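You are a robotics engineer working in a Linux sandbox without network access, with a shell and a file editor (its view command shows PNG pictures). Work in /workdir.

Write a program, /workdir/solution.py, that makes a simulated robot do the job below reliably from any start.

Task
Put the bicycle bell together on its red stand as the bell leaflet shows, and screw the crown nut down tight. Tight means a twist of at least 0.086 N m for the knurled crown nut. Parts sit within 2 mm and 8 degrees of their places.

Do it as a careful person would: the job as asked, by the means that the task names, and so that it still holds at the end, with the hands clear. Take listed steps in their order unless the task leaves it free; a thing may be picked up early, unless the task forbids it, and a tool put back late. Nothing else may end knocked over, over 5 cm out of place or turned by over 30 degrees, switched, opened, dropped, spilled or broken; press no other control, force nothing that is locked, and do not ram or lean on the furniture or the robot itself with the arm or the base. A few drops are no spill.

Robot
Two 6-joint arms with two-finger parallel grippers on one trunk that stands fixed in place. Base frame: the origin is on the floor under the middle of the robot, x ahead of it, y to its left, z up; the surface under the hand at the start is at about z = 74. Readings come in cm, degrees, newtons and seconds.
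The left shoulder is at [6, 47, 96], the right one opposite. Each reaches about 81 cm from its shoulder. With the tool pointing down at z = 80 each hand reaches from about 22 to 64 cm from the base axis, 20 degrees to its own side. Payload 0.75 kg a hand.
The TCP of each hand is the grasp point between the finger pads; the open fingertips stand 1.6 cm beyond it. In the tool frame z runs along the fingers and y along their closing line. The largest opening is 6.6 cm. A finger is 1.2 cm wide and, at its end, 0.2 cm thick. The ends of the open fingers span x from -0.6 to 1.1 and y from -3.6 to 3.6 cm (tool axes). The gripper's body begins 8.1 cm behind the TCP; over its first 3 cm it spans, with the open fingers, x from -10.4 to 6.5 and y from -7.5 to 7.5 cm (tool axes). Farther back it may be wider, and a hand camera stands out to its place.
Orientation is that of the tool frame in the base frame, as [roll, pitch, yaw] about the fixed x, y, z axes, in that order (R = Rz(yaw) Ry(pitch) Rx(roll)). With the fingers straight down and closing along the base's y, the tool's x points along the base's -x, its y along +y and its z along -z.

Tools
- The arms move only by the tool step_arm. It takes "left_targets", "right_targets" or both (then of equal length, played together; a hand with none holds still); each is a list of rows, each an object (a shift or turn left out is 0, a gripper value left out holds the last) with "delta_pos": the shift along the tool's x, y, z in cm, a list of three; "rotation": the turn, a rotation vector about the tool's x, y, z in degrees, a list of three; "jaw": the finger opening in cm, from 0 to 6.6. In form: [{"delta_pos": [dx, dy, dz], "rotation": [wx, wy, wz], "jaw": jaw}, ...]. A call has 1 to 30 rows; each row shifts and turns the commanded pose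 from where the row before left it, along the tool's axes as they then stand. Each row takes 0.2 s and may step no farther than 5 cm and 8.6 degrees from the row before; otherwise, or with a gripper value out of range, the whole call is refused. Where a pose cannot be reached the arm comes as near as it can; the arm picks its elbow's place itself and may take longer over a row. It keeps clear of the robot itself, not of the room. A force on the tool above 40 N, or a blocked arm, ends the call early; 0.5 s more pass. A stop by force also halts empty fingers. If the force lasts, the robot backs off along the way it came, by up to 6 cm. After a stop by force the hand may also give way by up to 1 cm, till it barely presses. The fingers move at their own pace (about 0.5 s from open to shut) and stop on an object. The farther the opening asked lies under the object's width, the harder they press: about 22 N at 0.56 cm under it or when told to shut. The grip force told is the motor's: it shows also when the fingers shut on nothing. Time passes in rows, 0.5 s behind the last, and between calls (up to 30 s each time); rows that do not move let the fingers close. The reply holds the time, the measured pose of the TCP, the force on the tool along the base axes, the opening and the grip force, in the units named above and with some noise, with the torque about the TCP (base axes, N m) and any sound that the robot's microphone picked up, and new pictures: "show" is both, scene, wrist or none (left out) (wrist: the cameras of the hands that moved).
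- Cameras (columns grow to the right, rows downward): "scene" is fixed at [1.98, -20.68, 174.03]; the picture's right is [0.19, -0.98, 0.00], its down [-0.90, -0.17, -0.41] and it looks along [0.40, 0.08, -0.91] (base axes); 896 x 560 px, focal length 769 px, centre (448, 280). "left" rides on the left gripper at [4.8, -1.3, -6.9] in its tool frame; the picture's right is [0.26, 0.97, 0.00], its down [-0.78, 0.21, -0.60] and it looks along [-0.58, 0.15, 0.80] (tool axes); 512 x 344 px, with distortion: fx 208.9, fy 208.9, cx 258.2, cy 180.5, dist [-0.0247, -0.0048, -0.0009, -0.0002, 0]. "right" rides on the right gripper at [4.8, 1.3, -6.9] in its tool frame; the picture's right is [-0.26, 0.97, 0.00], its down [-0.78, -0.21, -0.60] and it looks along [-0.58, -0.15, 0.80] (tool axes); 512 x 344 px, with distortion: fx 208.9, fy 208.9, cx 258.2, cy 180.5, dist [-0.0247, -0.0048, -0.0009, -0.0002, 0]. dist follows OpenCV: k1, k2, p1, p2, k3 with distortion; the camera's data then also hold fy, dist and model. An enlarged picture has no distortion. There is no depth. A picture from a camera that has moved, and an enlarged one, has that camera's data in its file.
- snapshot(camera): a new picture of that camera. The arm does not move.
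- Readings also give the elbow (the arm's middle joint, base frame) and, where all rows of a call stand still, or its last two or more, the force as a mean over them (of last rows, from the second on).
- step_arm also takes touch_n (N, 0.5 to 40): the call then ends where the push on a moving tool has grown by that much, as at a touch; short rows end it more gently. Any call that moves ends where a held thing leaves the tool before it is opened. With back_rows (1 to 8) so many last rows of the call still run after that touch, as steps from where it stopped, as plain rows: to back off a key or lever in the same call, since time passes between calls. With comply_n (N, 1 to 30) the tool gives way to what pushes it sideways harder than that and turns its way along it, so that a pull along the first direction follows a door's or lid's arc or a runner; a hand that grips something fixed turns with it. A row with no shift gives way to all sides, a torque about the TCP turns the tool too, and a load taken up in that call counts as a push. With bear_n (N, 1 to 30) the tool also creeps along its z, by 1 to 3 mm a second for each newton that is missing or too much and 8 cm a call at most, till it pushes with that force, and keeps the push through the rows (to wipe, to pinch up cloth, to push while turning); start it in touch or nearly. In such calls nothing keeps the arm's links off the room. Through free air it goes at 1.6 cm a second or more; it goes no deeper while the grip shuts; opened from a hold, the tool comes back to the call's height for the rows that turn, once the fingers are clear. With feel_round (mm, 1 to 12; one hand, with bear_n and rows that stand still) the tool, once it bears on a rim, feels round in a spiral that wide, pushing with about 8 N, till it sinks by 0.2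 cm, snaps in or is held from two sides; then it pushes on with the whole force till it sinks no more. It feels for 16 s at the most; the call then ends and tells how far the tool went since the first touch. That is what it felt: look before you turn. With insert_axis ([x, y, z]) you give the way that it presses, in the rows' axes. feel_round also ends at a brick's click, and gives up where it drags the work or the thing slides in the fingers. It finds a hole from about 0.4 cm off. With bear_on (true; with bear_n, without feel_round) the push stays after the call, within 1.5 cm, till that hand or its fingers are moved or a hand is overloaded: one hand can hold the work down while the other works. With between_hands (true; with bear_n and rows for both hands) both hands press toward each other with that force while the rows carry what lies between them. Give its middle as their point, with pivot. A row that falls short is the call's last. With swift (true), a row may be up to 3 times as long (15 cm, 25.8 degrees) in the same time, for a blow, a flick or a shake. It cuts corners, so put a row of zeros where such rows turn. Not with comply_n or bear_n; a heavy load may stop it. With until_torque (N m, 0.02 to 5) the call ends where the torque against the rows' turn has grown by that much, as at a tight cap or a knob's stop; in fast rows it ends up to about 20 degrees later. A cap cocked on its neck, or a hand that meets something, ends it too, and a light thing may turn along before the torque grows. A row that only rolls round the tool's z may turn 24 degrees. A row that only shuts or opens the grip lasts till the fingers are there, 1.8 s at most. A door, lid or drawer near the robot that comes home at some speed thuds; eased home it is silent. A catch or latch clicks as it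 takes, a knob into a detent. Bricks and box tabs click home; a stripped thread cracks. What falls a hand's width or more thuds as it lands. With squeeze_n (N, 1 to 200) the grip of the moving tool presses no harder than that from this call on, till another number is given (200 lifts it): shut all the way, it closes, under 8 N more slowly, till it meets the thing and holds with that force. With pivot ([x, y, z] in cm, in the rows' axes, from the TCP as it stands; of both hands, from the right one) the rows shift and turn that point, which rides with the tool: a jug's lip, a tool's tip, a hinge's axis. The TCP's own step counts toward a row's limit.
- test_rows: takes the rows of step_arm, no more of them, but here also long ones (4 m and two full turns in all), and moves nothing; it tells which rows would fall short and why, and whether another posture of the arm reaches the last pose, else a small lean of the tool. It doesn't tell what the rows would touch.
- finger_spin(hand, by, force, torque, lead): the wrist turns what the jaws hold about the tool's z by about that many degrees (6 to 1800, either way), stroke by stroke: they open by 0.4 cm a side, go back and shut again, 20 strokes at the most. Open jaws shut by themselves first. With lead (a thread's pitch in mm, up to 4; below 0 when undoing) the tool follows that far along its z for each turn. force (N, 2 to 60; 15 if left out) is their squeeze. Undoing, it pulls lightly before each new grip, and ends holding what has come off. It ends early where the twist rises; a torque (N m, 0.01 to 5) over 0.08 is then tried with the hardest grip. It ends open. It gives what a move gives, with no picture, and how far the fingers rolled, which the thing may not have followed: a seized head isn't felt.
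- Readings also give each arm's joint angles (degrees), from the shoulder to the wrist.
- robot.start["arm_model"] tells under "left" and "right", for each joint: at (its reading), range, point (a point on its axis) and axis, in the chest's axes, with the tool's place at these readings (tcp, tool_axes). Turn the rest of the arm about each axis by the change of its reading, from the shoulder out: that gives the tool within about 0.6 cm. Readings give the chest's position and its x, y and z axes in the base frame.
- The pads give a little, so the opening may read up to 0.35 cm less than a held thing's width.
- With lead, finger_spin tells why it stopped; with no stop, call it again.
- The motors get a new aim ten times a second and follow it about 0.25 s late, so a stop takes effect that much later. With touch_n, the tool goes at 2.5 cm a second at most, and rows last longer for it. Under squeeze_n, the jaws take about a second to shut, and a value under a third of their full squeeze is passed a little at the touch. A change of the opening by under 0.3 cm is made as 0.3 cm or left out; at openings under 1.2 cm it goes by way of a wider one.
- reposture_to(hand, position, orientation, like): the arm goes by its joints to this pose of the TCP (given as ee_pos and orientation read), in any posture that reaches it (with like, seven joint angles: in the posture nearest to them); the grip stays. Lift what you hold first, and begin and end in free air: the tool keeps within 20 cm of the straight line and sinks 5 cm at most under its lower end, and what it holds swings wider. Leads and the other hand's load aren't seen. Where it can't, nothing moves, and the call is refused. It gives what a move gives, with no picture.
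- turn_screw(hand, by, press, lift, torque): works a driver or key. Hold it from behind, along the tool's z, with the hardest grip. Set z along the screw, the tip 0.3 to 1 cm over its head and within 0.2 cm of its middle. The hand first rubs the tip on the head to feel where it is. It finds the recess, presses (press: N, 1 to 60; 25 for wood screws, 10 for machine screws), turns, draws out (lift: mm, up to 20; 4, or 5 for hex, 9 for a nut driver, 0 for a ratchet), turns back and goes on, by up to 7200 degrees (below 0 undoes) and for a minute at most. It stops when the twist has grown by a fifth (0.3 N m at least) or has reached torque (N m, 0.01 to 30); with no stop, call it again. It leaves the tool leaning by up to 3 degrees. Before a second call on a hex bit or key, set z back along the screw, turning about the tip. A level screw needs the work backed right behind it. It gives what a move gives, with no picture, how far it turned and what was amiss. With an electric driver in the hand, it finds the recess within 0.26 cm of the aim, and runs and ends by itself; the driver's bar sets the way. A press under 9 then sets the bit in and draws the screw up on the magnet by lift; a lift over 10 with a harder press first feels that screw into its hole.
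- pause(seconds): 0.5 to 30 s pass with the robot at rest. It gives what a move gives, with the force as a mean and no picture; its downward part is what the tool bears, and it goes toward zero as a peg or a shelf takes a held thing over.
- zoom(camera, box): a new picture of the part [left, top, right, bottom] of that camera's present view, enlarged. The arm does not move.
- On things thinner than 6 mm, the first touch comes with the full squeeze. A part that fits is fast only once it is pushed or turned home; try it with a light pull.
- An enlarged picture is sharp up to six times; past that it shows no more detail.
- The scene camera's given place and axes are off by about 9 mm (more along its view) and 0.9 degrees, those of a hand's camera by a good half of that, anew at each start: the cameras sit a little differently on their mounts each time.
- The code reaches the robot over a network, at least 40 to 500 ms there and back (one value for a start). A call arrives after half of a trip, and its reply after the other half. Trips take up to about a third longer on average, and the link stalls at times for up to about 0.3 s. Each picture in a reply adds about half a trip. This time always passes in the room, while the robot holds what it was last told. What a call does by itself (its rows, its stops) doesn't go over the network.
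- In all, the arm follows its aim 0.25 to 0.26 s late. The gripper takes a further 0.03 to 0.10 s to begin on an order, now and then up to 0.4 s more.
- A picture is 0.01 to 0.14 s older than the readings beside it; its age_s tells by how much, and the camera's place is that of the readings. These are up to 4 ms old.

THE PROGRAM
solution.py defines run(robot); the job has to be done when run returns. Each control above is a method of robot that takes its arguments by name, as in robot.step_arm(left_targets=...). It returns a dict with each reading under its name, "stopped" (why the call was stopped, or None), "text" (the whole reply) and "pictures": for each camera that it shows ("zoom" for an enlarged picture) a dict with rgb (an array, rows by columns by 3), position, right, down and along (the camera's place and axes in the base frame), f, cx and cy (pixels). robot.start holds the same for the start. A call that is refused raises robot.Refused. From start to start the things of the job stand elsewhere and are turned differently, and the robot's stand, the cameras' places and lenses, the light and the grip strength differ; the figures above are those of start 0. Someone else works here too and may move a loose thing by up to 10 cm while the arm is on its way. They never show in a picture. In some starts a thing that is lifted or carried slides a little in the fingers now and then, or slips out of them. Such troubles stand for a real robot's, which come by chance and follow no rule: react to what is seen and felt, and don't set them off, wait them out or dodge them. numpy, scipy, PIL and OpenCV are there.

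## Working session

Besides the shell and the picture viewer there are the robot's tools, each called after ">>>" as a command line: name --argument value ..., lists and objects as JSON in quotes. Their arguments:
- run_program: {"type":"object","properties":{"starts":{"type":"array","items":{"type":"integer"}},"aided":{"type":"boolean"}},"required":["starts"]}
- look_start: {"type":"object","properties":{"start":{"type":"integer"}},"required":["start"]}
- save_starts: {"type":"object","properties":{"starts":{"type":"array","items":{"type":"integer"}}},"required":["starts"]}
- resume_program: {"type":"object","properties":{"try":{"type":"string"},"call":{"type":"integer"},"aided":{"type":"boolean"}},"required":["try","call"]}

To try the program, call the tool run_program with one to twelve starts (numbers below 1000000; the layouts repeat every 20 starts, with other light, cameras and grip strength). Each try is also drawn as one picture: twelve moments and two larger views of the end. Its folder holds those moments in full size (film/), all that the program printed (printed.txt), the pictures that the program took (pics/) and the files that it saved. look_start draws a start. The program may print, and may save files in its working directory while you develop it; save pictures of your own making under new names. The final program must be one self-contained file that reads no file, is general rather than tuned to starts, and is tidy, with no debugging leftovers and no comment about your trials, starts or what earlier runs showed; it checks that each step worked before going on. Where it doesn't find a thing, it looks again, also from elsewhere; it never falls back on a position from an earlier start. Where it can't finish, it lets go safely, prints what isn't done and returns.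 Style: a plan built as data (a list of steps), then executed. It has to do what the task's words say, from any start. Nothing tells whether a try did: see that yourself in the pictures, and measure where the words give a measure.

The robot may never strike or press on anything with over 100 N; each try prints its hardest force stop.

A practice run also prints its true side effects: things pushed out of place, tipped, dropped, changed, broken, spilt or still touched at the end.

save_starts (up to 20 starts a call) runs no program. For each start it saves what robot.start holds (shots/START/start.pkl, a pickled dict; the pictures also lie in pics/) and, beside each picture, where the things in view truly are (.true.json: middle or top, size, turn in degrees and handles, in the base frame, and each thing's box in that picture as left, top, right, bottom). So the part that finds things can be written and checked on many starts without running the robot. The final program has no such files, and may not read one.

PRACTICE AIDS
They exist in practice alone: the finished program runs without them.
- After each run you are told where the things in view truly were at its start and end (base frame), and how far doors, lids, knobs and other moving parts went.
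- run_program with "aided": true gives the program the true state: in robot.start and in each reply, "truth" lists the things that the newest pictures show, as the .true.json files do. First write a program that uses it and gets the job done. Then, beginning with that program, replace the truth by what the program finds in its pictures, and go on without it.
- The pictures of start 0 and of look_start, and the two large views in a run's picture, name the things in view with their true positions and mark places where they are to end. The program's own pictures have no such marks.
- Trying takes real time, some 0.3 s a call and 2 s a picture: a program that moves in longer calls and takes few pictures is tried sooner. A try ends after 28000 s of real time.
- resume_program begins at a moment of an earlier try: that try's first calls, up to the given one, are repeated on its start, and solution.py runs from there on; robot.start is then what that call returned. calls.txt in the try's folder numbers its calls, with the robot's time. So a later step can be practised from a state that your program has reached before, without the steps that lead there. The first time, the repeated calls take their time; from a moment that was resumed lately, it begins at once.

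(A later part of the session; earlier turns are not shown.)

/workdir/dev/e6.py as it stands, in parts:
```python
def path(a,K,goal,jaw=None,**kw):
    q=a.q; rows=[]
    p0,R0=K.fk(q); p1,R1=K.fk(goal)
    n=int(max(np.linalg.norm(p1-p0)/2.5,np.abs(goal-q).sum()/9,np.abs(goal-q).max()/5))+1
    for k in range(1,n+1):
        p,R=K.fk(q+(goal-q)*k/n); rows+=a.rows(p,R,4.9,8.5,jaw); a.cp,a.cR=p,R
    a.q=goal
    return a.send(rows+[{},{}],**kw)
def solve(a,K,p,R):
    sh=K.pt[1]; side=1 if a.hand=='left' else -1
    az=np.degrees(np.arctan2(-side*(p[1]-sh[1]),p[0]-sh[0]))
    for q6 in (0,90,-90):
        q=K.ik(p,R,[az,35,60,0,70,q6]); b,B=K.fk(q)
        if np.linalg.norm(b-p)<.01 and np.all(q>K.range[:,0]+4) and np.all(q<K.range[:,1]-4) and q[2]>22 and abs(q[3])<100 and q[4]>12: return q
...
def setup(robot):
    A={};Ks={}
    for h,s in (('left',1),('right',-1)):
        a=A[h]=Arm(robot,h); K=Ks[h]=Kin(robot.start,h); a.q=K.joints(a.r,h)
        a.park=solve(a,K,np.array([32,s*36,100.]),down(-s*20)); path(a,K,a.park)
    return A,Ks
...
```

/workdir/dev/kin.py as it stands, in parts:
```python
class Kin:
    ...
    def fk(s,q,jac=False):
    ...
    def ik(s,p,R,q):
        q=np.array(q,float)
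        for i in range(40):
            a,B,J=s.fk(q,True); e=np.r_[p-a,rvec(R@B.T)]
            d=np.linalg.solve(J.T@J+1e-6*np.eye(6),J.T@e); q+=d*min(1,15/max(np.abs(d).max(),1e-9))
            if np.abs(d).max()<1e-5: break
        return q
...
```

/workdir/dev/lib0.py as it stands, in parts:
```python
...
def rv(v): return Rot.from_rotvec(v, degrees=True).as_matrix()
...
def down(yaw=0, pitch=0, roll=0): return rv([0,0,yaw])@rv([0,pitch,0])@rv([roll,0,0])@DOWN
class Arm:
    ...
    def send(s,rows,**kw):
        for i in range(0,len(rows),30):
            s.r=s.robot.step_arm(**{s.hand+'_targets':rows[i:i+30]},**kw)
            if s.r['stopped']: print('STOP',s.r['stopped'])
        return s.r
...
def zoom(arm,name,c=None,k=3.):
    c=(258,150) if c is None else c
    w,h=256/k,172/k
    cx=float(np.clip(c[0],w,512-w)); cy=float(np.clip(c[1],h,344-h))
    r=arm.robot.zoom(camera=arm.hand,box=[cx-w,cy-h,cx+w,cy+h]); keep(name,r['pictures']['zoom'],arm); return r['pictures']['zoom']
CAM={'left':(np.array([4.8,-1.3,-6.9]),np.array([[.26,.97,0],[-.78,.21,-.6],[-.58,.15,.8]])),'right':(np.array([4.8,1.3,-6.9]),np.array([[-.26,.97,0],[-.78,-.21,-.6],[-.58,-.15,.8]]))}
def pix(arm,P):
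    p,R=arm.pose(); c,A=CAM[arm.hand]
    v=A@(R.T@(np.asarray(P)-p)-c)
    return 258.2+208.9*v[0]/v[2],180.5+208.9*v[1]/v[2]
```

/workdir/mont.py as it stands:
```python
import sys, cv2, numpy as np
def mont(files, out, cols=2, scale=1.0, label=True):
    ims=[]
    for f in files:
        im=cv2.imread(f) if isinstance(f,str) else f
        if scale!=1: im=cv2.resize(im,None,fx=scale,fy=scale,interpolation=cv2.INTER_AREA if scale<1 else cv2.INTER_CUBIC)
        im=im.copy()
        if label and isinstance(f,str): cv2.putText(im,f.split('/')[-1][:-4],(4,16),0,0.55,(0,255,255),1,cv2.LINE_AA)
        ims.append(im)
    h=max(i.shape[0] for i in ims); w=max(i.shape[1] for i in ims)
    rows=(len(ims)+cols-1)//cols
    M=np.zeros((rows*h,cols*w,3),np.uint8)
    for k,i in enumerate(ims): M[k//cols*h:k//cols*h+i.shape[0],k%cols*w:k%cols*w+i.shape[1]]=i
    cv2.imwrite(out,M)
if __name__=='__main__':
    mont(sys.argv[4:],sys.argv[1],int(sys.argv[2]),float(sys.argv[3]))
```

>>> run_program --starts '[1,10,17,9]' --aided true

```text
start 1: the program ran to its end; ended at 608 s after 233 calls; force stops 0; side effects: none; picture: runs/010_start1/film.png
truly, at the start (base frame, cm): thumb lever middle [33.0, -8.2, 75.6], turned 31.0 degrees; return spring middle [33.9, 8.1, 75.2], turned -58.0 degrees; white gear middle [35.5, 12.5, 75.9], turned -90.0 degrees; brass pinion middle [35.5, 20.0, 76.0], turned -90.0 degrees; green rotor middle [43.5, 13.5, 76.2], turned -90.0 degrees; striker ring middle [43.8, 21.0, 75.9], turned -90.0 degrees; striker ring middle [50.6, 21.0, 75.9], turned -90.0 degrees; chrome dome middle [44.9, -13.0, 76.0], turned 166.0 degrees; knurled crown nut middle [34.7, -16.4, 75.5], turned -27.0 degrees; bell stand middle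 [44.0, 1.0, 79.7], turned -90.0 degrees; bell board middle [43.0, 1.0, 75.1], turned -90.0 degrees; bell leaflet middle [70.0, -26.5, 87.3], turned -90.0 degrees; folded orange t-shirt middle [72.5, 29.2, 77.1], turned -89.0 degrees
truly, at the end (base frame, cm): thumb lever middle [33.0, -8.2, 75.6], turned 31.0 degrees; return spring middle [33.9, 8.1, 75.2], turned -58.0 degrees; white gear middle [35.5, 12.5, 75.9], turned -90.0 degrees; brass pinion middle [35.5, 20.0, 76.0], turned -90.0 degrees; green rotor middle [43.5, 13.5, 76.2], turned -90.0 degrees; striker ring middle [43.8, 21.0, 75.9], turned -90.0 degrees; striker ring middle [50.6, 21.0, 75.9], turned -90.0 degrees; chrome dome middle [44.9, -13.0, 76.0], turned 166.0 degrees; knurled crown nut middle [34.7, -16.4, 75.5], turned -27.0 degrees; cage nut middle [54.0, -51.5, 76.1], turned -90.0 degrees; cage nut middle [54.0, -58.0, 76.1], turned -90.0 degrees; dust shield middle [60.5, -51.5, 75.9], turned -90.0 degrees; bell leaflet middle [70.0, -26.5, 87.3], turned -90.0 degrees; dust shield middle [60.5, -58.0, 75.9], turned -90.0 degrees; bell stand middle [44.0, 1.0, 79.7], turned -90.0 degrees; worn pulley middle [55.0, -65.5, 76.1], turned -90.0 degrees
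no gear0
no pinion0
no nut0

start 10: the program ran to its end; ended at 567 s after 225 calls; force stops 0; side effects: none; picture: runs/010_start10/film.png
truly, at the start (base frame, cm): thumb lever middle [41.2, -15.7, 75.6], turned -110.0 degrees; return spring middle [31.0, -6.1, 75.2], turned 13.0 degrees; white gear middle [35.5, 7.5, 75.9], turned -90.0 degrees; brass pinion middle [35.5, 15.0, 76.0], turned -90.0 degrees; green rotor middle [43.5, 8.5, 76.2], turned -90.0 degrees; striker ring middle [43.8, 16.0, 75.9], turned -90.0 degrees; striker ring middle [50.6, 16.0, 75.9], turned -90.0 degrees; chrome dome middle [31.7, -34.1, 75.1], turned -58.0 degrees; knurled crown nut middle [35.9, -19.0, 76.4], turned -169.0 degrees; bell stand middle [44.0, -4.0, 79.7], turned -90.0 degrees; bell board middle [43.0, -4.0, 75.1], turned -90.0 degrees; bell leaflet middle [70.0, -31.5, 87.3], turned -90.0 degrees
truly, at the end (base frame, cm): thumb lever middle [41.2, -15.7, 75.6], turned -110.0 degrees; return spring middle [31.0, -6.1, 75.2], turned 13.0 degrees; white gear middle [35.5, 7.5, 75.9], turned -90.0 degrees; brass pinion middle [35.5, 15.0, 76.0], turned -90.0 degrees; green rotor middle [43.5, 8.5, 76.2], turned -90.0 degrees; striker ring middle [43.8, 16.0, 75.9], turned -90.0 degrees; striker ring middle [50.6, 16.0, 75.9], turned -90.0 degrees; chrome dome middle [31.7, -34.1, 75.1], turned -58.0 degrees; knurled crown nut middle [35.9, -19.0, 76.4], turned -169.0 degrees; cage nut middle [54.0, -56.5, 76.1], turned -90.0 degrees; bell stand middle [44.0, -4.0, 79.7], turned -90.0 degrees; bell leaflet middle [70.0, -31.5, 87.3], turned -90.0 degrees; bell board middle [43.0, -4.0, 75.1], turned -90.0 degrees; cage nut middle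 [54.0, -63.0, 76.1], turned -90.0 degrees; dust shield middle [60.5, -56.5, 75.9], turned -90.0 degrees
no pinion0
no dome0
no dome2
no dome3
no nut0

start 17: the program ran to its end; ended at 676 s after 230 calls; force stops 1, the hardest at 47 N; side effects: none; picture: runs/010_start17/film.png
truly, at the start (base frame, cm): thumb lever middle [47.0, -18.4, 74.5], turned 36.0 degrees; return spring middle [37.7, 1.1, 75.2], turned -159.0 degrees; white gear middle [35.5, 22.5, 75.9], turned -90.0 degrees; brass pinion middle [35.5, 30.0, 76.0], turned -90.0 degrees; green rotor middle [43.5, 23.5, 76.2], turned -90.0 degrees; striker ring middle [43.8, 31.0, 75.9], turned -90.0 degrees; striker ring middle [50.6, 31.0, 75.9], turned -90.0 degrees; chrome dome middle [33.1, 7.4, 76.0], turned -59.0 degrees; knurled crown nut middle [52.5, 11.4, 75.5], turned -52.0 degrees; bell stand middle [44.0, 11.0, 79.7], turned -90.0 degrees; bell board middle [43.0, 11.0, 75.1], turned -90.0 degrees; bell leaflet middle [70.0, -16.5, 87.3], turned -90.0 degrees; folded orange t-shirt middle [72.5, 39.2, 77.1], turned -89.0 degrees; folded orange t-shirt middle [73.0, 39.8, 75.0], turned -91.0 degrees
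truly, at the end (base frame, cm): thumb lever middle [47.0, -18.4, 74.5], turned 36.0 degrees; return spring middle [37.7, 1.1, 75.2], turned -159.0 degrees; white gear middle [35.5, 22.5, 75.9], turned -90.0 degrees; brass pinion middle [35.5, 30.0, 76.0], turned -90.0 degrees; green rotor middle [43.5, 23.5, 76.2], turned -90.0 degrees; striker ring middle [43.8, 31.0, 75.9], turned -90.0 degrees; striker ring middle [50.6, 31.0, 75.9], turned -90.0 degrees; chrome dome middle [33.1, 7.4, 76.0], turned -59.0 degrees; knurled crown nut middle [52.5, 11.4, 75.5], turned -52.0 degrees; cage nut middle [54.0, -41.5, 76.1], turned -90.0 degrees; cage nut middle [54.0, -48.0, 76.1], turned -90.0 degrees; dust shield middle [60.5, -41.5, 75.9], turned -90.0 degrees; worn pulley middle [55.0, -55.5, 76.1], turned -90.0 degrees; bell stand middle [44.0, 11.0, 79.7], turned -90.0 degrees; dust shield middle [60.5, -48.0, 75.9], turned -90.0 degrees; bell board middle [43.0, 11.0, 75.1], turned -90.0 degrees
no gear0
no pinion0
no rotor0
no ring0
STOP stopped in row 8 (left hand): the force on the tool passed its limit at 47 N (the readings are from after the stop); the commanded pose is now the measured one

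start 9: the program ran to its end; ended at 610 s after 233 calls; force stops 0; side effects: none; picture: runs/010_start9/film.png
truly, at the start (base frame, cm): thumb lever middle [41.9, 15.3, 75.6], turned 164.0 degrees; return spring middle [29.2, -6.6, 74.3], turned 100.0 degrees; white gear middle [35.5, 7.5, 75.9], turned -90.0 degrees; brass pinion middle [35.5, 15.0, 76.0], turned -90.0 degrees; green rotor middle [43.5, 8.5, 76.2], turned -90.0 degrees; striker ring middle [43.8, 16.0, 75.9], turned -90.0 degrees; striker ring middle [50.6, 16.0, 75.9], turned -90.0 degrees; chrome dome middle [44.3, -16.4, 76.0], turned -107.0 degrees; knurled crown nut middle [28.8, -13.2, 74.6], turned 167.0 degrees; bell stand middle [44.0, -4.0, 79.7], turned -90.0 degrees; bell board middle [43.0, -4.0, 75.1], turned -90.0 degrees
truly, at the end (base frame, cm): thumb lever middle [41.9, 15.3, 75.6], turned 164.0 degrees; return spring middle [29.2, -6.6, 74.3], turned 100.0 degrees; white gear middle [35.5, 7.5, 75.9], turned -90.0 degrees; brass pinion middle [35.5, 15.0, 76.0], turned -90.0 degrees; green rotor middle [43.5, 8.5, 76.2], turned -90.0 degrees; striker ring middle [43.8, 16.0, 75.9], turned -90.0 degrees; striker ring middle [50.6, 16.0, 75.9], turned -90.0 degrees; chrome dome middle [44.3, -16.4, 76.0], turned -107.0 degrees; knurled crown nut middle [28.8, -13.2, 74.6], turned 167.0 degrees; cage nut middle [54.0, -56.5, 76.1], turned -90.0 degrees; bell leaflet middle [70.0, -31.5, 87.3], turned -90.0 degrees; bell stand middle [44.0, -4.0, 79.7], turned -90.0 degrees; bell board middle [43.0, -4.0, 75.1], turned -90.0 degrees; cage nut middle [54.0, -63.0, 76.1], turned -90.0 degrees; dust shield middle [60.5, -56.5, 75.9], turned -90.0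 degrees
no pinion0
no spring0
no nut0
```

```bash
cd /workdir; python3 mont.py pics/a.png 4 0.9 runs/010_start1/lever?_3.png runs/010_start17/lever?_3.png; python3 mont.py pics/b.png 4 0.9 runs/010_start1/spring?_3.png runs/010_start9/spring?_3.png
```

```text
(no output)
```

View /workdir/pics/a.png

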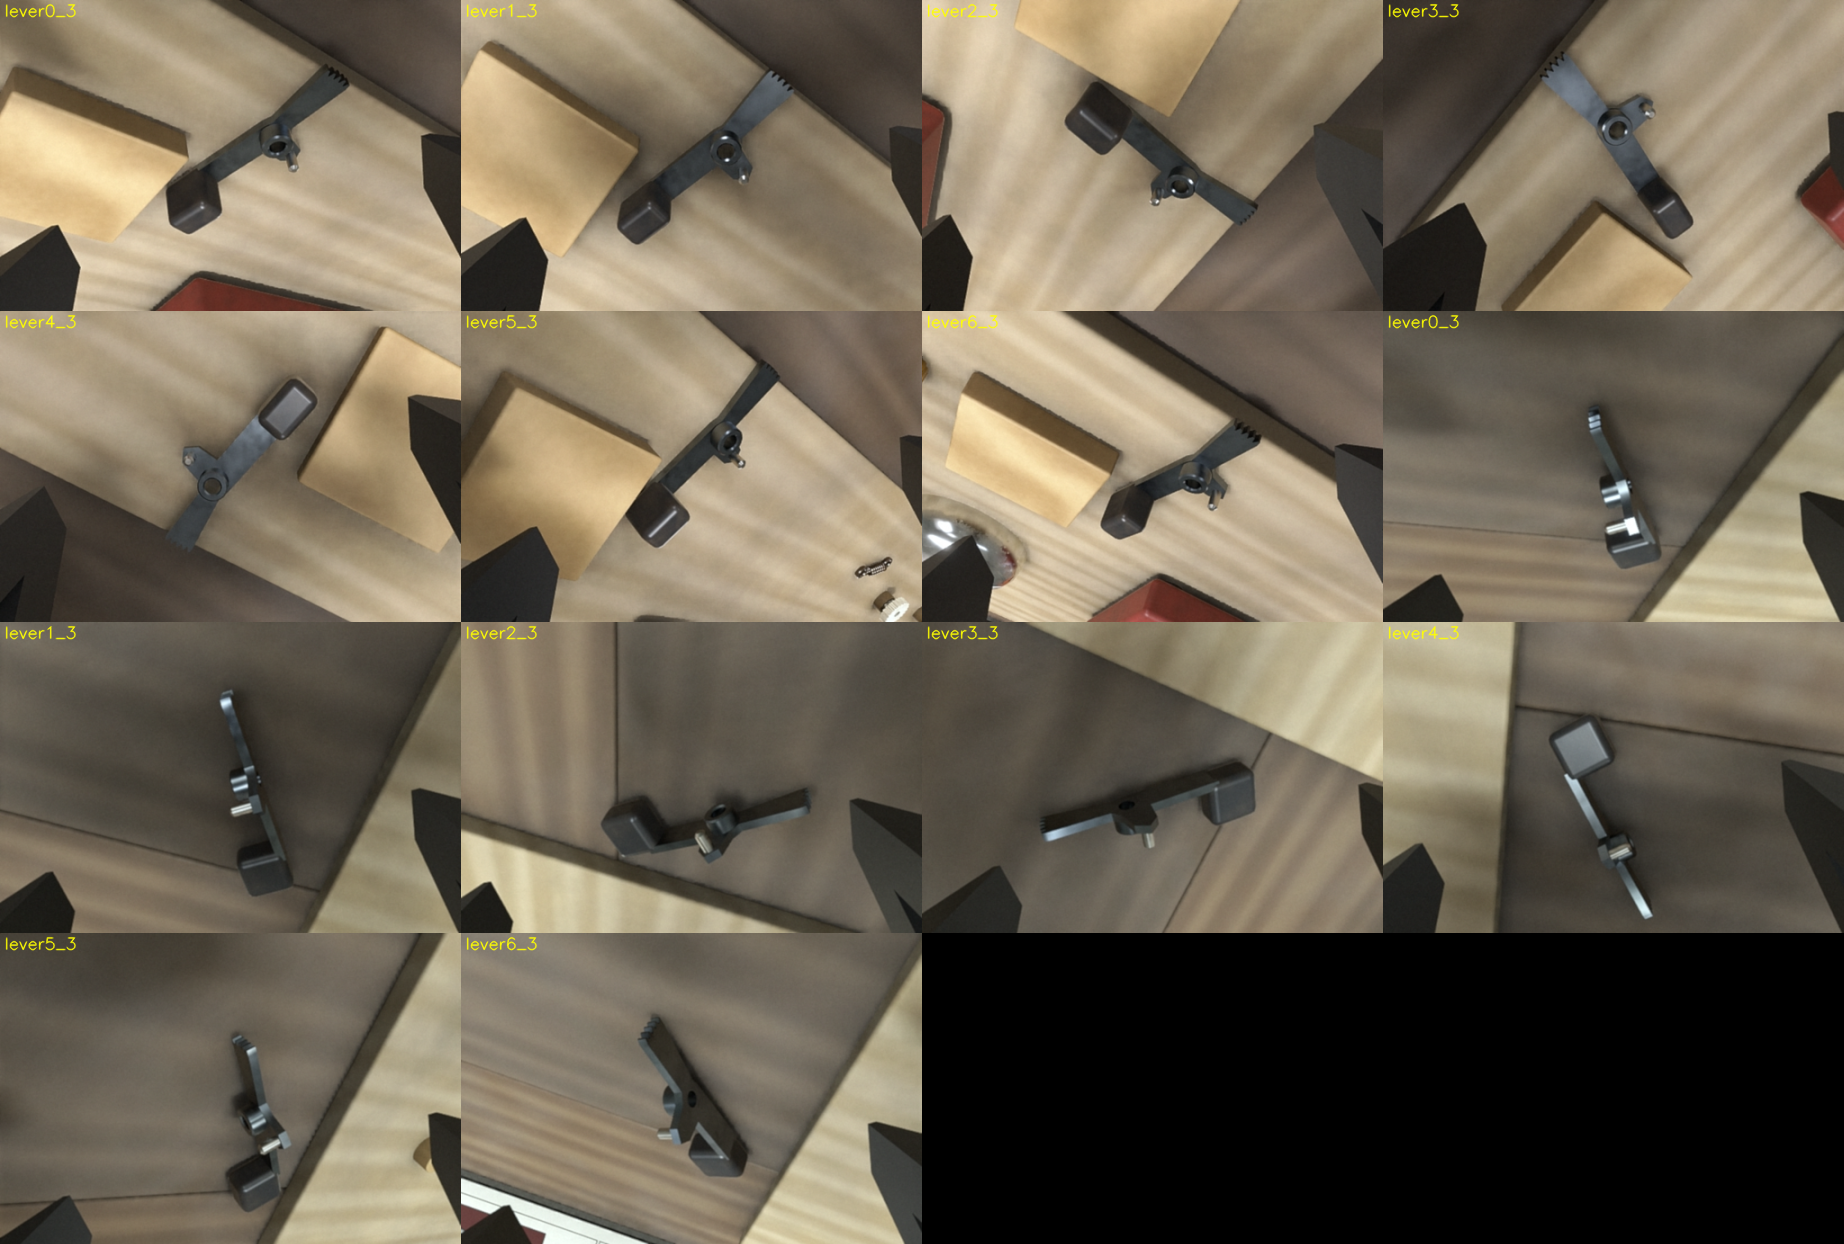

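View /workdir/pics/b.png

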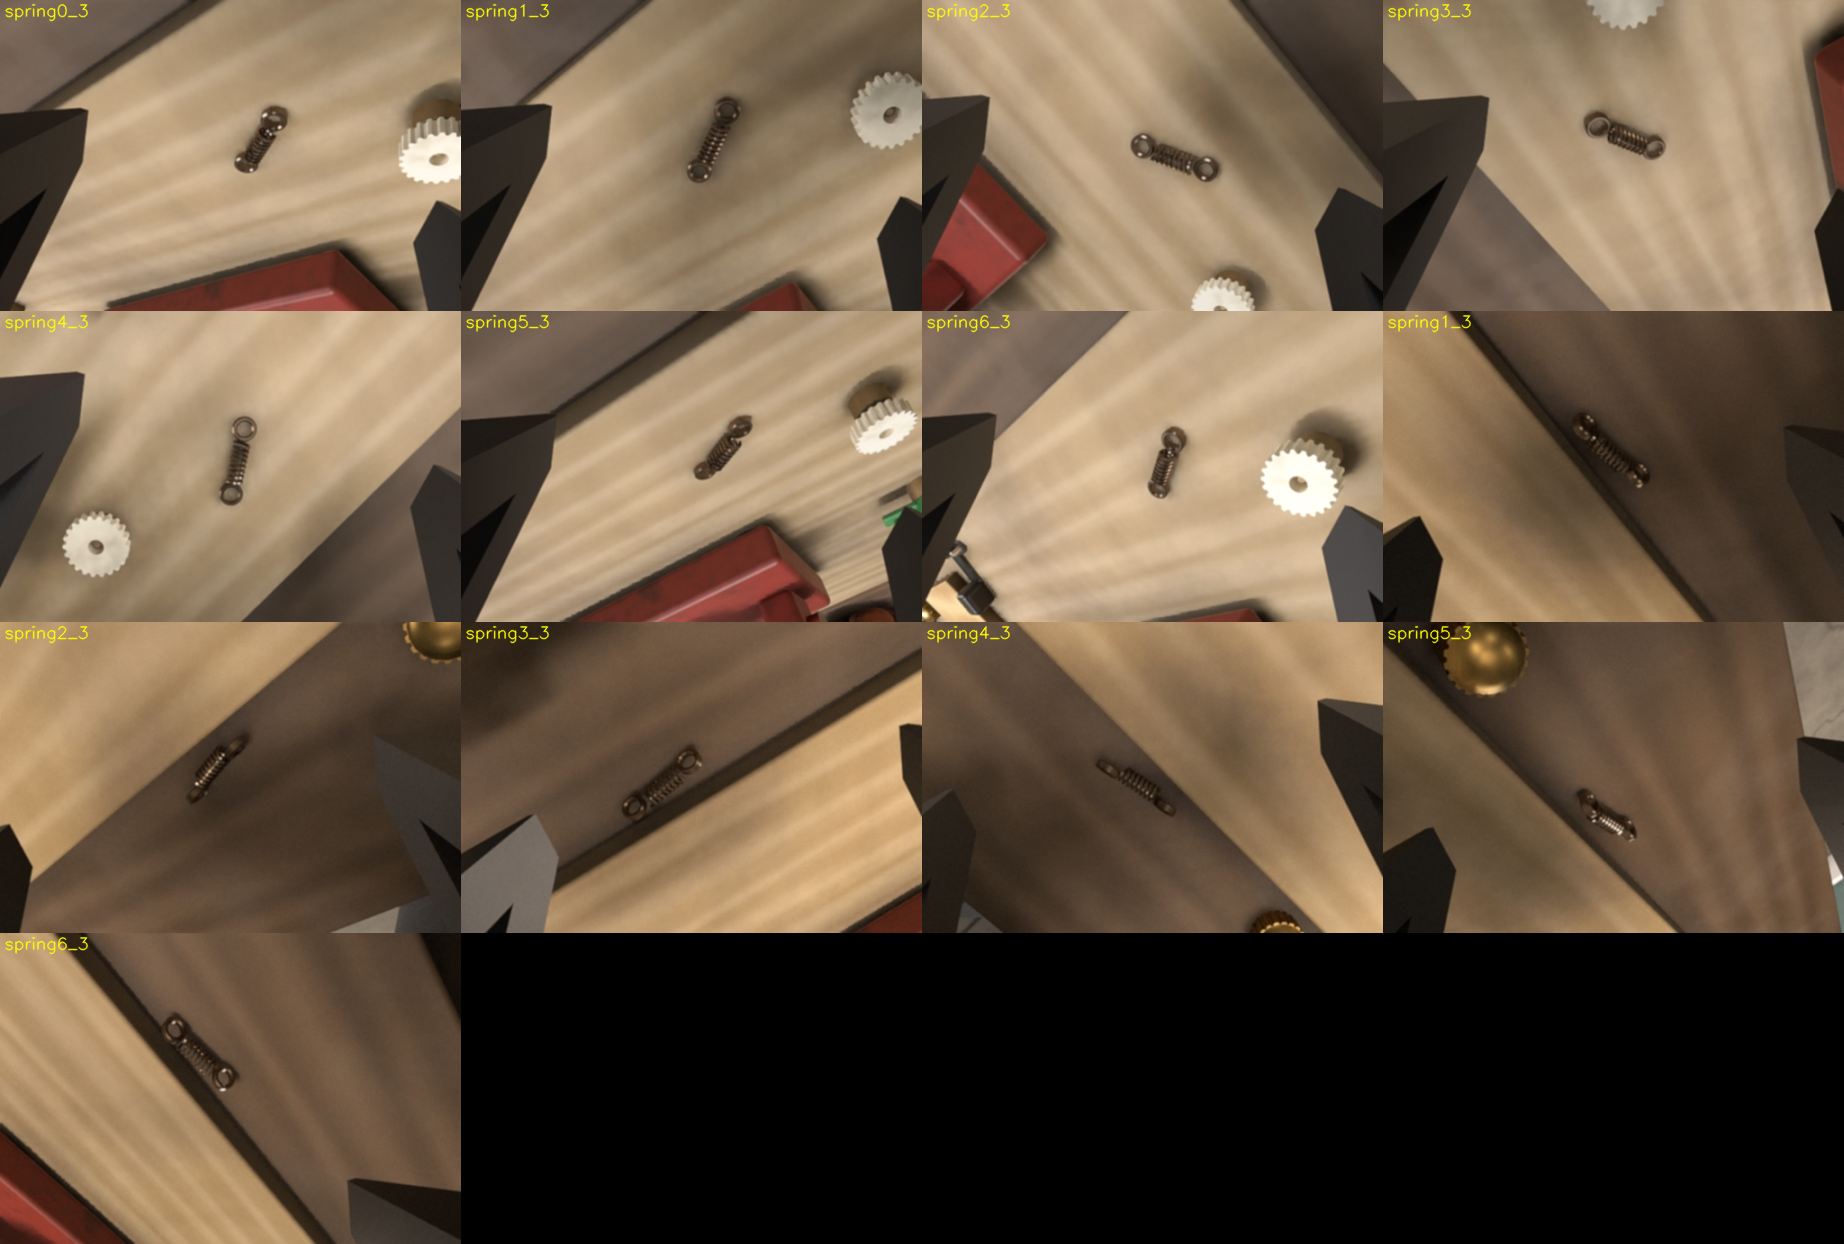

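```bash
cd /workdir; cat > crop.py <<'E'
import sys,cv2,numpy as np,os
out,cols,k,w,h=sys.argv[1],int(sys.argv[2]),float(sys.argv[3]),int(sys.argv[4]),int(sys.argv[5])
from mont import mont
ims=[]
for f in sys.argv[6:]:
    im=cv2.imread(f); H,W=im.shape[:2]
    im=cv2.resize(im[H//2-h//2:H//2+h//2,W//2-w//2:W//2+w//2],None,fx=k,fy=k,interpolation=cv2.INTER_CUBIC)
    cv2.putText(im,os.path.basename(f)[:-4],(3,14),0,.5,(0,255,255)); ims.append(im)
mont(ims,out,cols)
E
python3 crop.py pics/a.png 5 1.6 230 190 runs/010_start1/gear[1-5]_3.png runs/010_start1/pinion[1-5]_3.png runs/010_start1/rotor[01345]_3.png runs/010_start1/ring[01345]_3.png;  python3 crop.py pics/b.png 5 1.2 310 260 runs/010_start1/dome[01345]_3.png runs/010_start17/dome[01345]_3.png runs/010_start1/nut[12345]_3.png runs/010_start10/nut[12345]_3.png
```

```text
(no output)
```

View /workdir/pics/a.png

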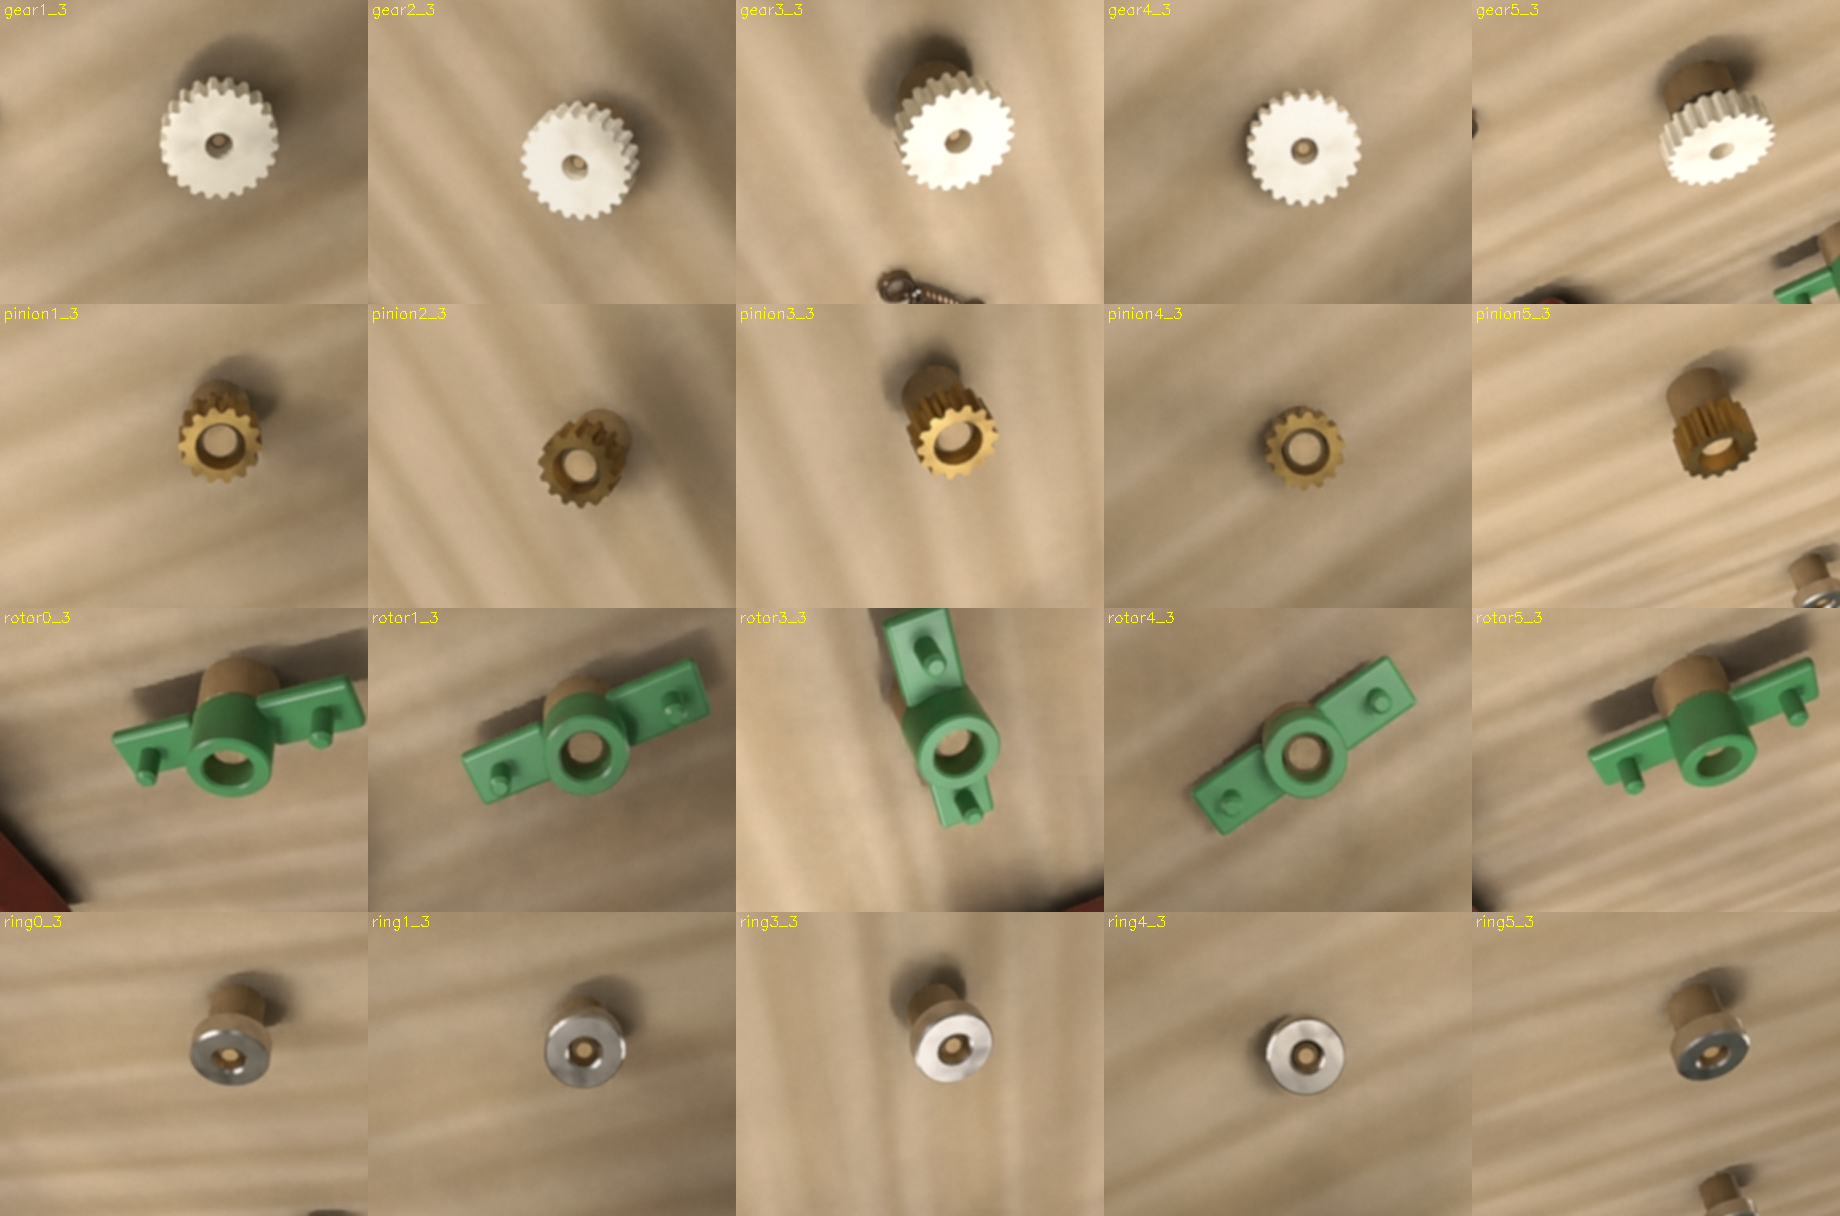

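View /workdir/pics/b.png

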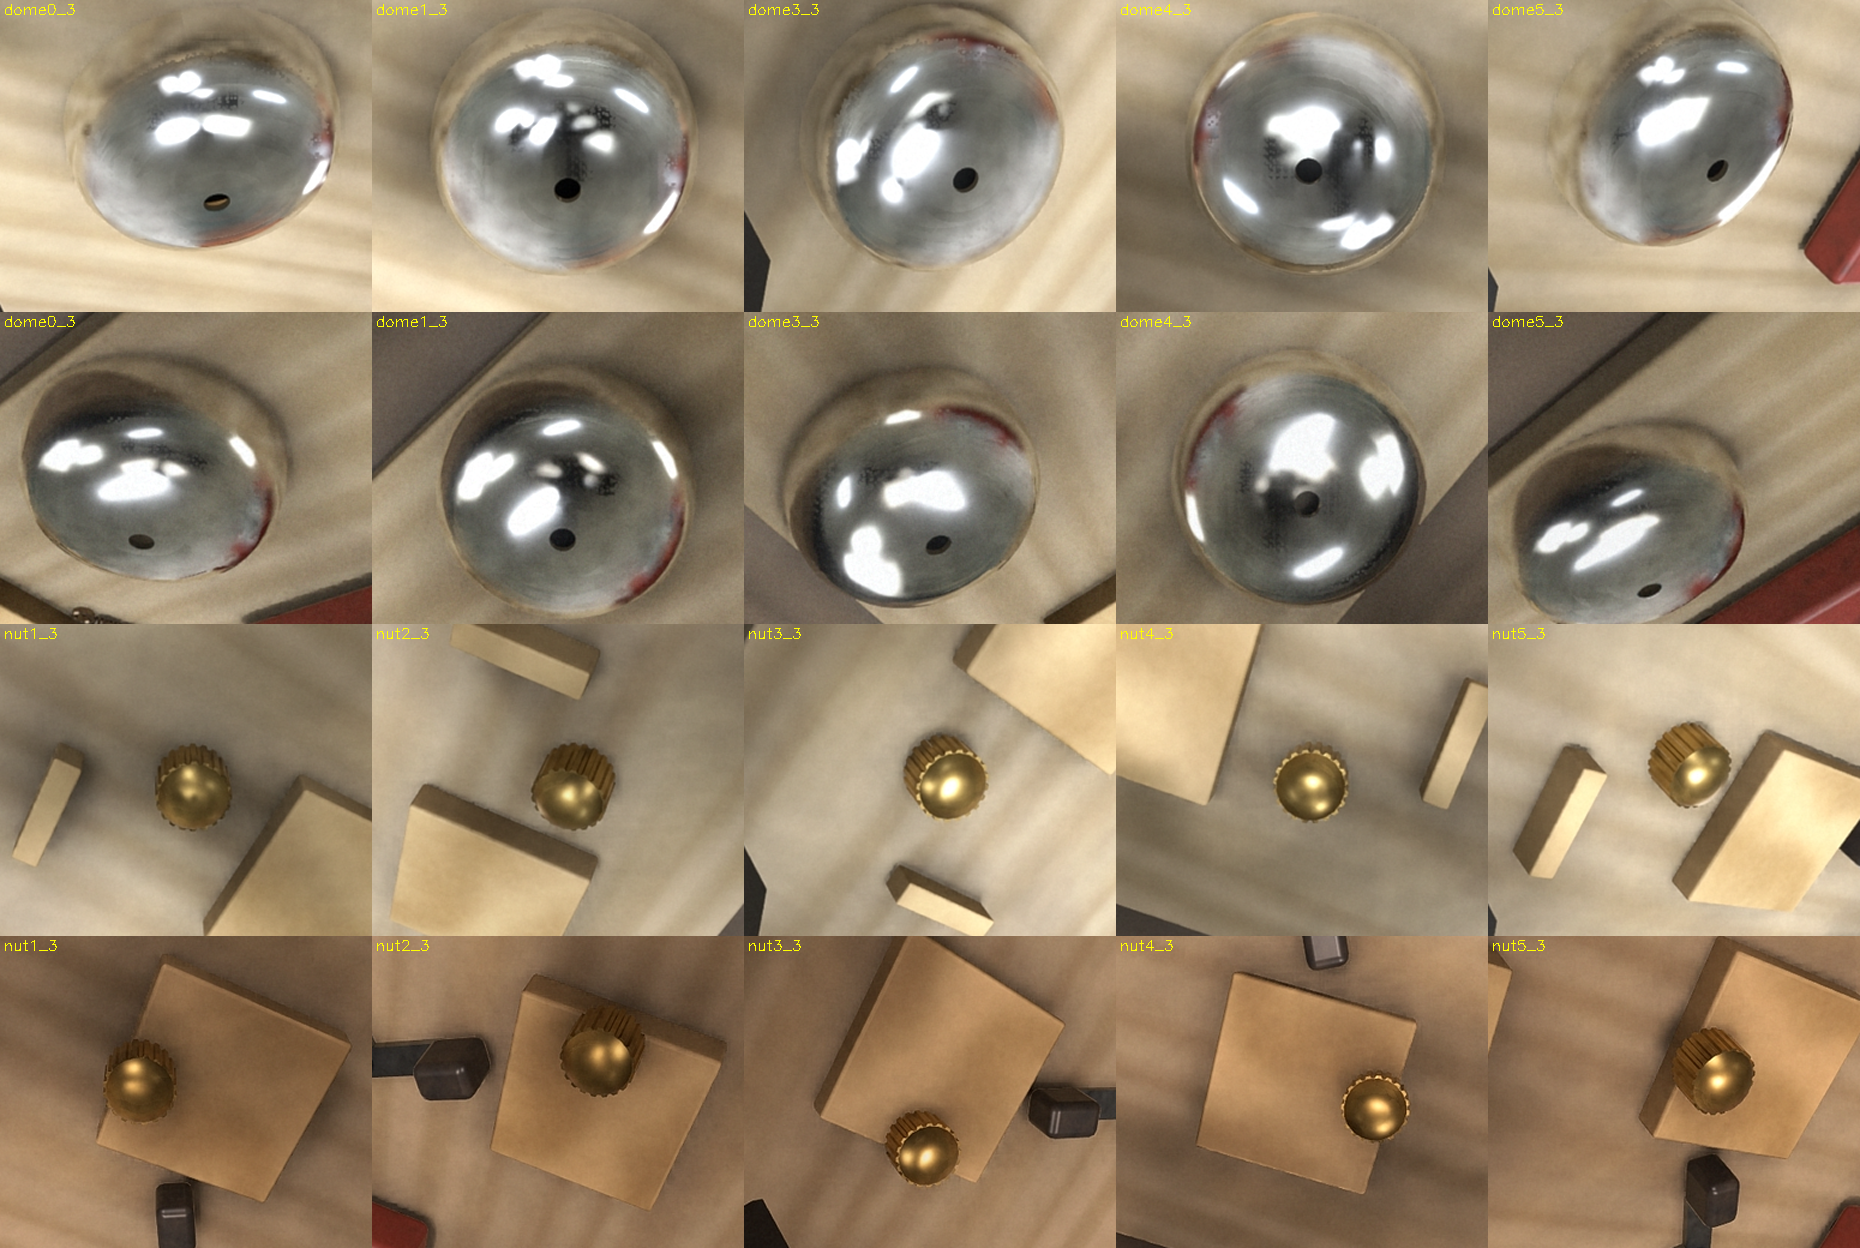

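```bash
cd /workdir; python3 - <<'E'
import pickle,numpy as np
st=pickle.load(open('shots/0/start.pkl','rb'))
for h in ('left','right'):
    for k,v in st['arm_model'][h].items(): print(h,k,np.round(v,3).tolist())
E
cat > dev/e9.py <<'E'
def run(robot):
    A,Ks=setup(robot)
    for h,s in (('left',1),('right',-1)):
        a,K=A[h],Ks[h]
        path(a,K,solve(a,K,np.array([40,s*16,90.]),down(-s*40)))
        for jaw in (6.6,4.,2.,1.,0.):
            a.send([{'jaw':jaw}]+[{}]*6); print(h,jaw,a.r[h+'_width'],a.r[h+'_grip_force'])
            zoom(a,'own%s%g_1'%(h[0],jaw),(256,172),1); zoom(a,'own%s%g_2'%(h[0],jaw),(258,180),2.2)
            if jaw<3: zoom(a,'own%s%g_5'%(h[0],jaw),(258,160),5)
        path(a,K,a.park,jaw=6.6)
    a,K=A['left'],Ks['left']; b,L=A['right'],Ks['right']
    P=np.array([44,-14,97.])
    for i,(roll,jaw) in enumerate(((0,2.),(45,2.),(90,2.),(135,2.),(175,2.),(-90,2.),(0,6.6),(90,6.6),(0,0))):
        R=down(-58,-88)@rv([0,0,roll]); q=K.ik(P,R,[58,30,70,0,10,roll]); 
        if i==0: print(q)
        path(a,K,q,jaw)
        C=P-R[:,2]*2
        if i==0:
            Rb=down(32+170,25); c=CAM['right'][0]; ray=np.array([0,0,2.5])-c; ray/=np.linalg.norm(ray)
            path(b,L,solve(b,L,np.array([32,-36,108.]),down(20)))
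            p=C-Rb@(c+ray*20); qb=solve(b,L,p,Rb); print(qb); path(b,L,qb)
        b.r=a.r; print(i,a.r['left_width'],a.r['left_ee_pos'])
        zoom(b,'side%d_2'%i,pix(b,C),1.8); zoom(b,'side%d_4'%i,pix(b,P),4.5)
E
cat dev/lib0.py dev/kin.py dev/e6.py dev/e9.py > solution.py
python3 - <<'E'
exec(open('/workdir/solution.py').read())
st=pickle.load(open('/workdir/shots/1/start.pkl','rb'))
class a: hand='right'
K=Kin(st,'left'); L=Kin(st,'right'); P=np.array([44,-14,97.])
for roll in (0,90,175,-90):
    R=down(-58,-88)@rv([0,0,roll]); q=K.ik(P,R,[58,30,70,0,10,roll]); print(q,K.fk(q)[0])
Rb=down(32+170,25); c=CAM['right'][0]; ray=np.array([0,0,2.5])-c; ray/=np.linalg.norm(ray); p=P-R[:,2]*2-Rb@(c+ray*20); print(p,solve(a,L,p,Rb))
E
```

```text
left at [41.66, 11.88, 0.0, 84.02, -0.02, 84.82, 41.55]
left range [[-175.0, 175.0], [-104.0, 70.0], [0.0, 0.0], [2.0, 178.0], [-175.0, 175.0], [-105.0, 126.0], [-175.0, 175.0]]
left point [[6.0, 47.0, -4.8], [6.0, 47.0, 0.0], [6.0, 47.0, 0.0], [14.97, 39.02, 28.13], [29.83, 25.8, 26.07], [37.26, 19.19, 25.05], [37.17, 19.28, 14.57]]
left axis [[0.0, 0.0, -1.0], [0.665, 0.747, 0.0], [0.0, 0.0, 0.0], [0.665, 0.747, 0.0], [-0.743, 0.661, 0.103], [0.665, 0.747, 0.0], [0.009, -0.009, 1.0]]
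[ 58.103  46.233  73.226   0.195 -27.417  -0.218] [ 44. -14.  97.]
[ 58.112  46.247  73.223 180.341  27.472  89.649] [ 44. -14.  97.]
[ 58.087  46.254  73.232   0.168 -27.53  184.805] [ 44. -14.  97.]
[ 58.089  46.232  73.219 180.104  27.453 -90.142] [ 44. -14.  97.]
[ 42.698 -13.638 108.625] [  46.301   11.639   73.521  -10.551   72.055 -154.509]Traceback (most recent call last):
  File "<stdin>", line 4, in <module>
    return _wrapfunc(a, 'round', decimals=decimals, out=out)
    return _wrapit(obj, method, *args, **kwds)
    result = getattr(arr, method)(*args, **kwds)
numpy._core._exceptions._UFuncOutputCastingError: Cannot cast ufunc 'multiply' output from dtype('float64') to dtype('bool') with casting rule 'same_kind'
```

```bash
cd /workdir; python3 - <<'E'
s=open('dev/e9.py').read()
s=s[:s.index("    P=np.array([44,-14")]+'''    P=np.array([38,2,92.]); C=P+[0,0,1.5]
    for i,(roll,jaw) in enumerate(((0,2.),(45,2.),(90,2.),(135,2.),(-45,2.),(-90,2.),(-135,2.),(0,6.6),(-90,6.6),(-135,0))):
        q=solve(a,K,P,down(-55+roll)); path(a,K,q,jaw)
        if i==0:
            Rb=down(57,-55); c=CAM['right'][0]; ray=np.array([0,0,2.5])-c; ray/=np.linalg.norm(ray)
            p=C-Rb@(c+ray*21); qb=L.ik(p,Rb,[57,0,110,0,10,0]); print(qb); path(b,L,qb)
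        b.r=a.robot.pause(seconds=.5); print(i,b.r['left_width'],b.r['left_ee_pos'])
        zoom(b,'side%d_2'%i,pix(b,C+[0,0,2]),1.8); zoom(b,'side%d_4'%i,pix(b,P),4.5)
'''
open('dev/e9.py','w').write(s)
E
cat dev/lib0.py dev/kin.py dev/e6.py dev/e9.py > solution.py
python3 - <<'E'
exec(open('/workdir/solution.py').read())
st=pickle.load(open('/workdir/shots/1/start.pkl','rb'))
print(st['arm_model']['right']['axis'],st['arm_model']['right']['at'],st['arm_model']['right']['range'])
class a: hand='left'
K=Kin(st,'left'); L=Kin(st,'right'); P=np.array([38,2,92.]); C=P+[0,0,1.5]
for roll in (0,90,135,-135): print(solve(a,K,P,down(-55+roll)))
Rb=down(57,-55); c=CAM['right'][0]; ray=np.array([0,0,2.5])-c; ray/=np.linalg.norm(ray); p=C-Rb@(c+ray*21); print(p,L.ik(p,Rb,[57,0,110,0,10,0]))
E
```

```text
[[0.0, 0.0, 1.0], [-0.8093, 0.5874, 0.0], [0.0, 0.0, 0.0], [-0.8093, 0.5874, 0.0], [0.5874, 0.8093, -0.0016], [-0.8093, 0.5874, 0.001], [-0.0097, -0.0116, -0.9999]] [54.03, 26.95, 0.0, 63.14, 0.06, 90.77, 53.91] [[-175.0, 175.0], [-104.0, 70.0], [0.0, 0.0], [2.0, 178.0], [-175.0, 175.0], [-105.0, 126.0], [-175.0, 175.0]]
[54.578 44.415 48.065 -0.001 87.563 -0.472]
[54.559 44.407 48.079  0.042 87.514 89.507]
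[ 54.556  44.377  48.135   0.03   87.458 134.505]
[  54.571   44.342   48.198   -0.031   87.428 -135.477]
[30.273 -7.573 96.357] [  59.115    0.247  127.017 -141.878    2.796  143.087]
```

```bash
cd /workdir; sed -i 's/Rb=down(57,-55)/Rb=down(57,-42)/' dev/e9.py; cat dev/lib0.py dev/kin.py dev/e6.py dev/e9.py > solution.py
python3 - <<'E'
exec(open('/workdir/solution.py').read())
st=pickle.load(open('/workdir/shots/1/start.pkl','rb'))
L=Kin(st,'right'); P=np.array([38,2,92.]); C=P+[0,0,1.5]
Rb=down(57,-42); c=CAM['right'][0]; ray=np.array([0,0,2.5])-c; ray/=np.linalg.norm(ray); p=C-Rb@(c+ray*21); print(p,L.ik(p,Rb,[57,0,110,0,10,0]))
E
```

```text
[30.793 -6.771 99.036] [ 58.888   0.909 112.714  -3.046  24.464   4.137]
```

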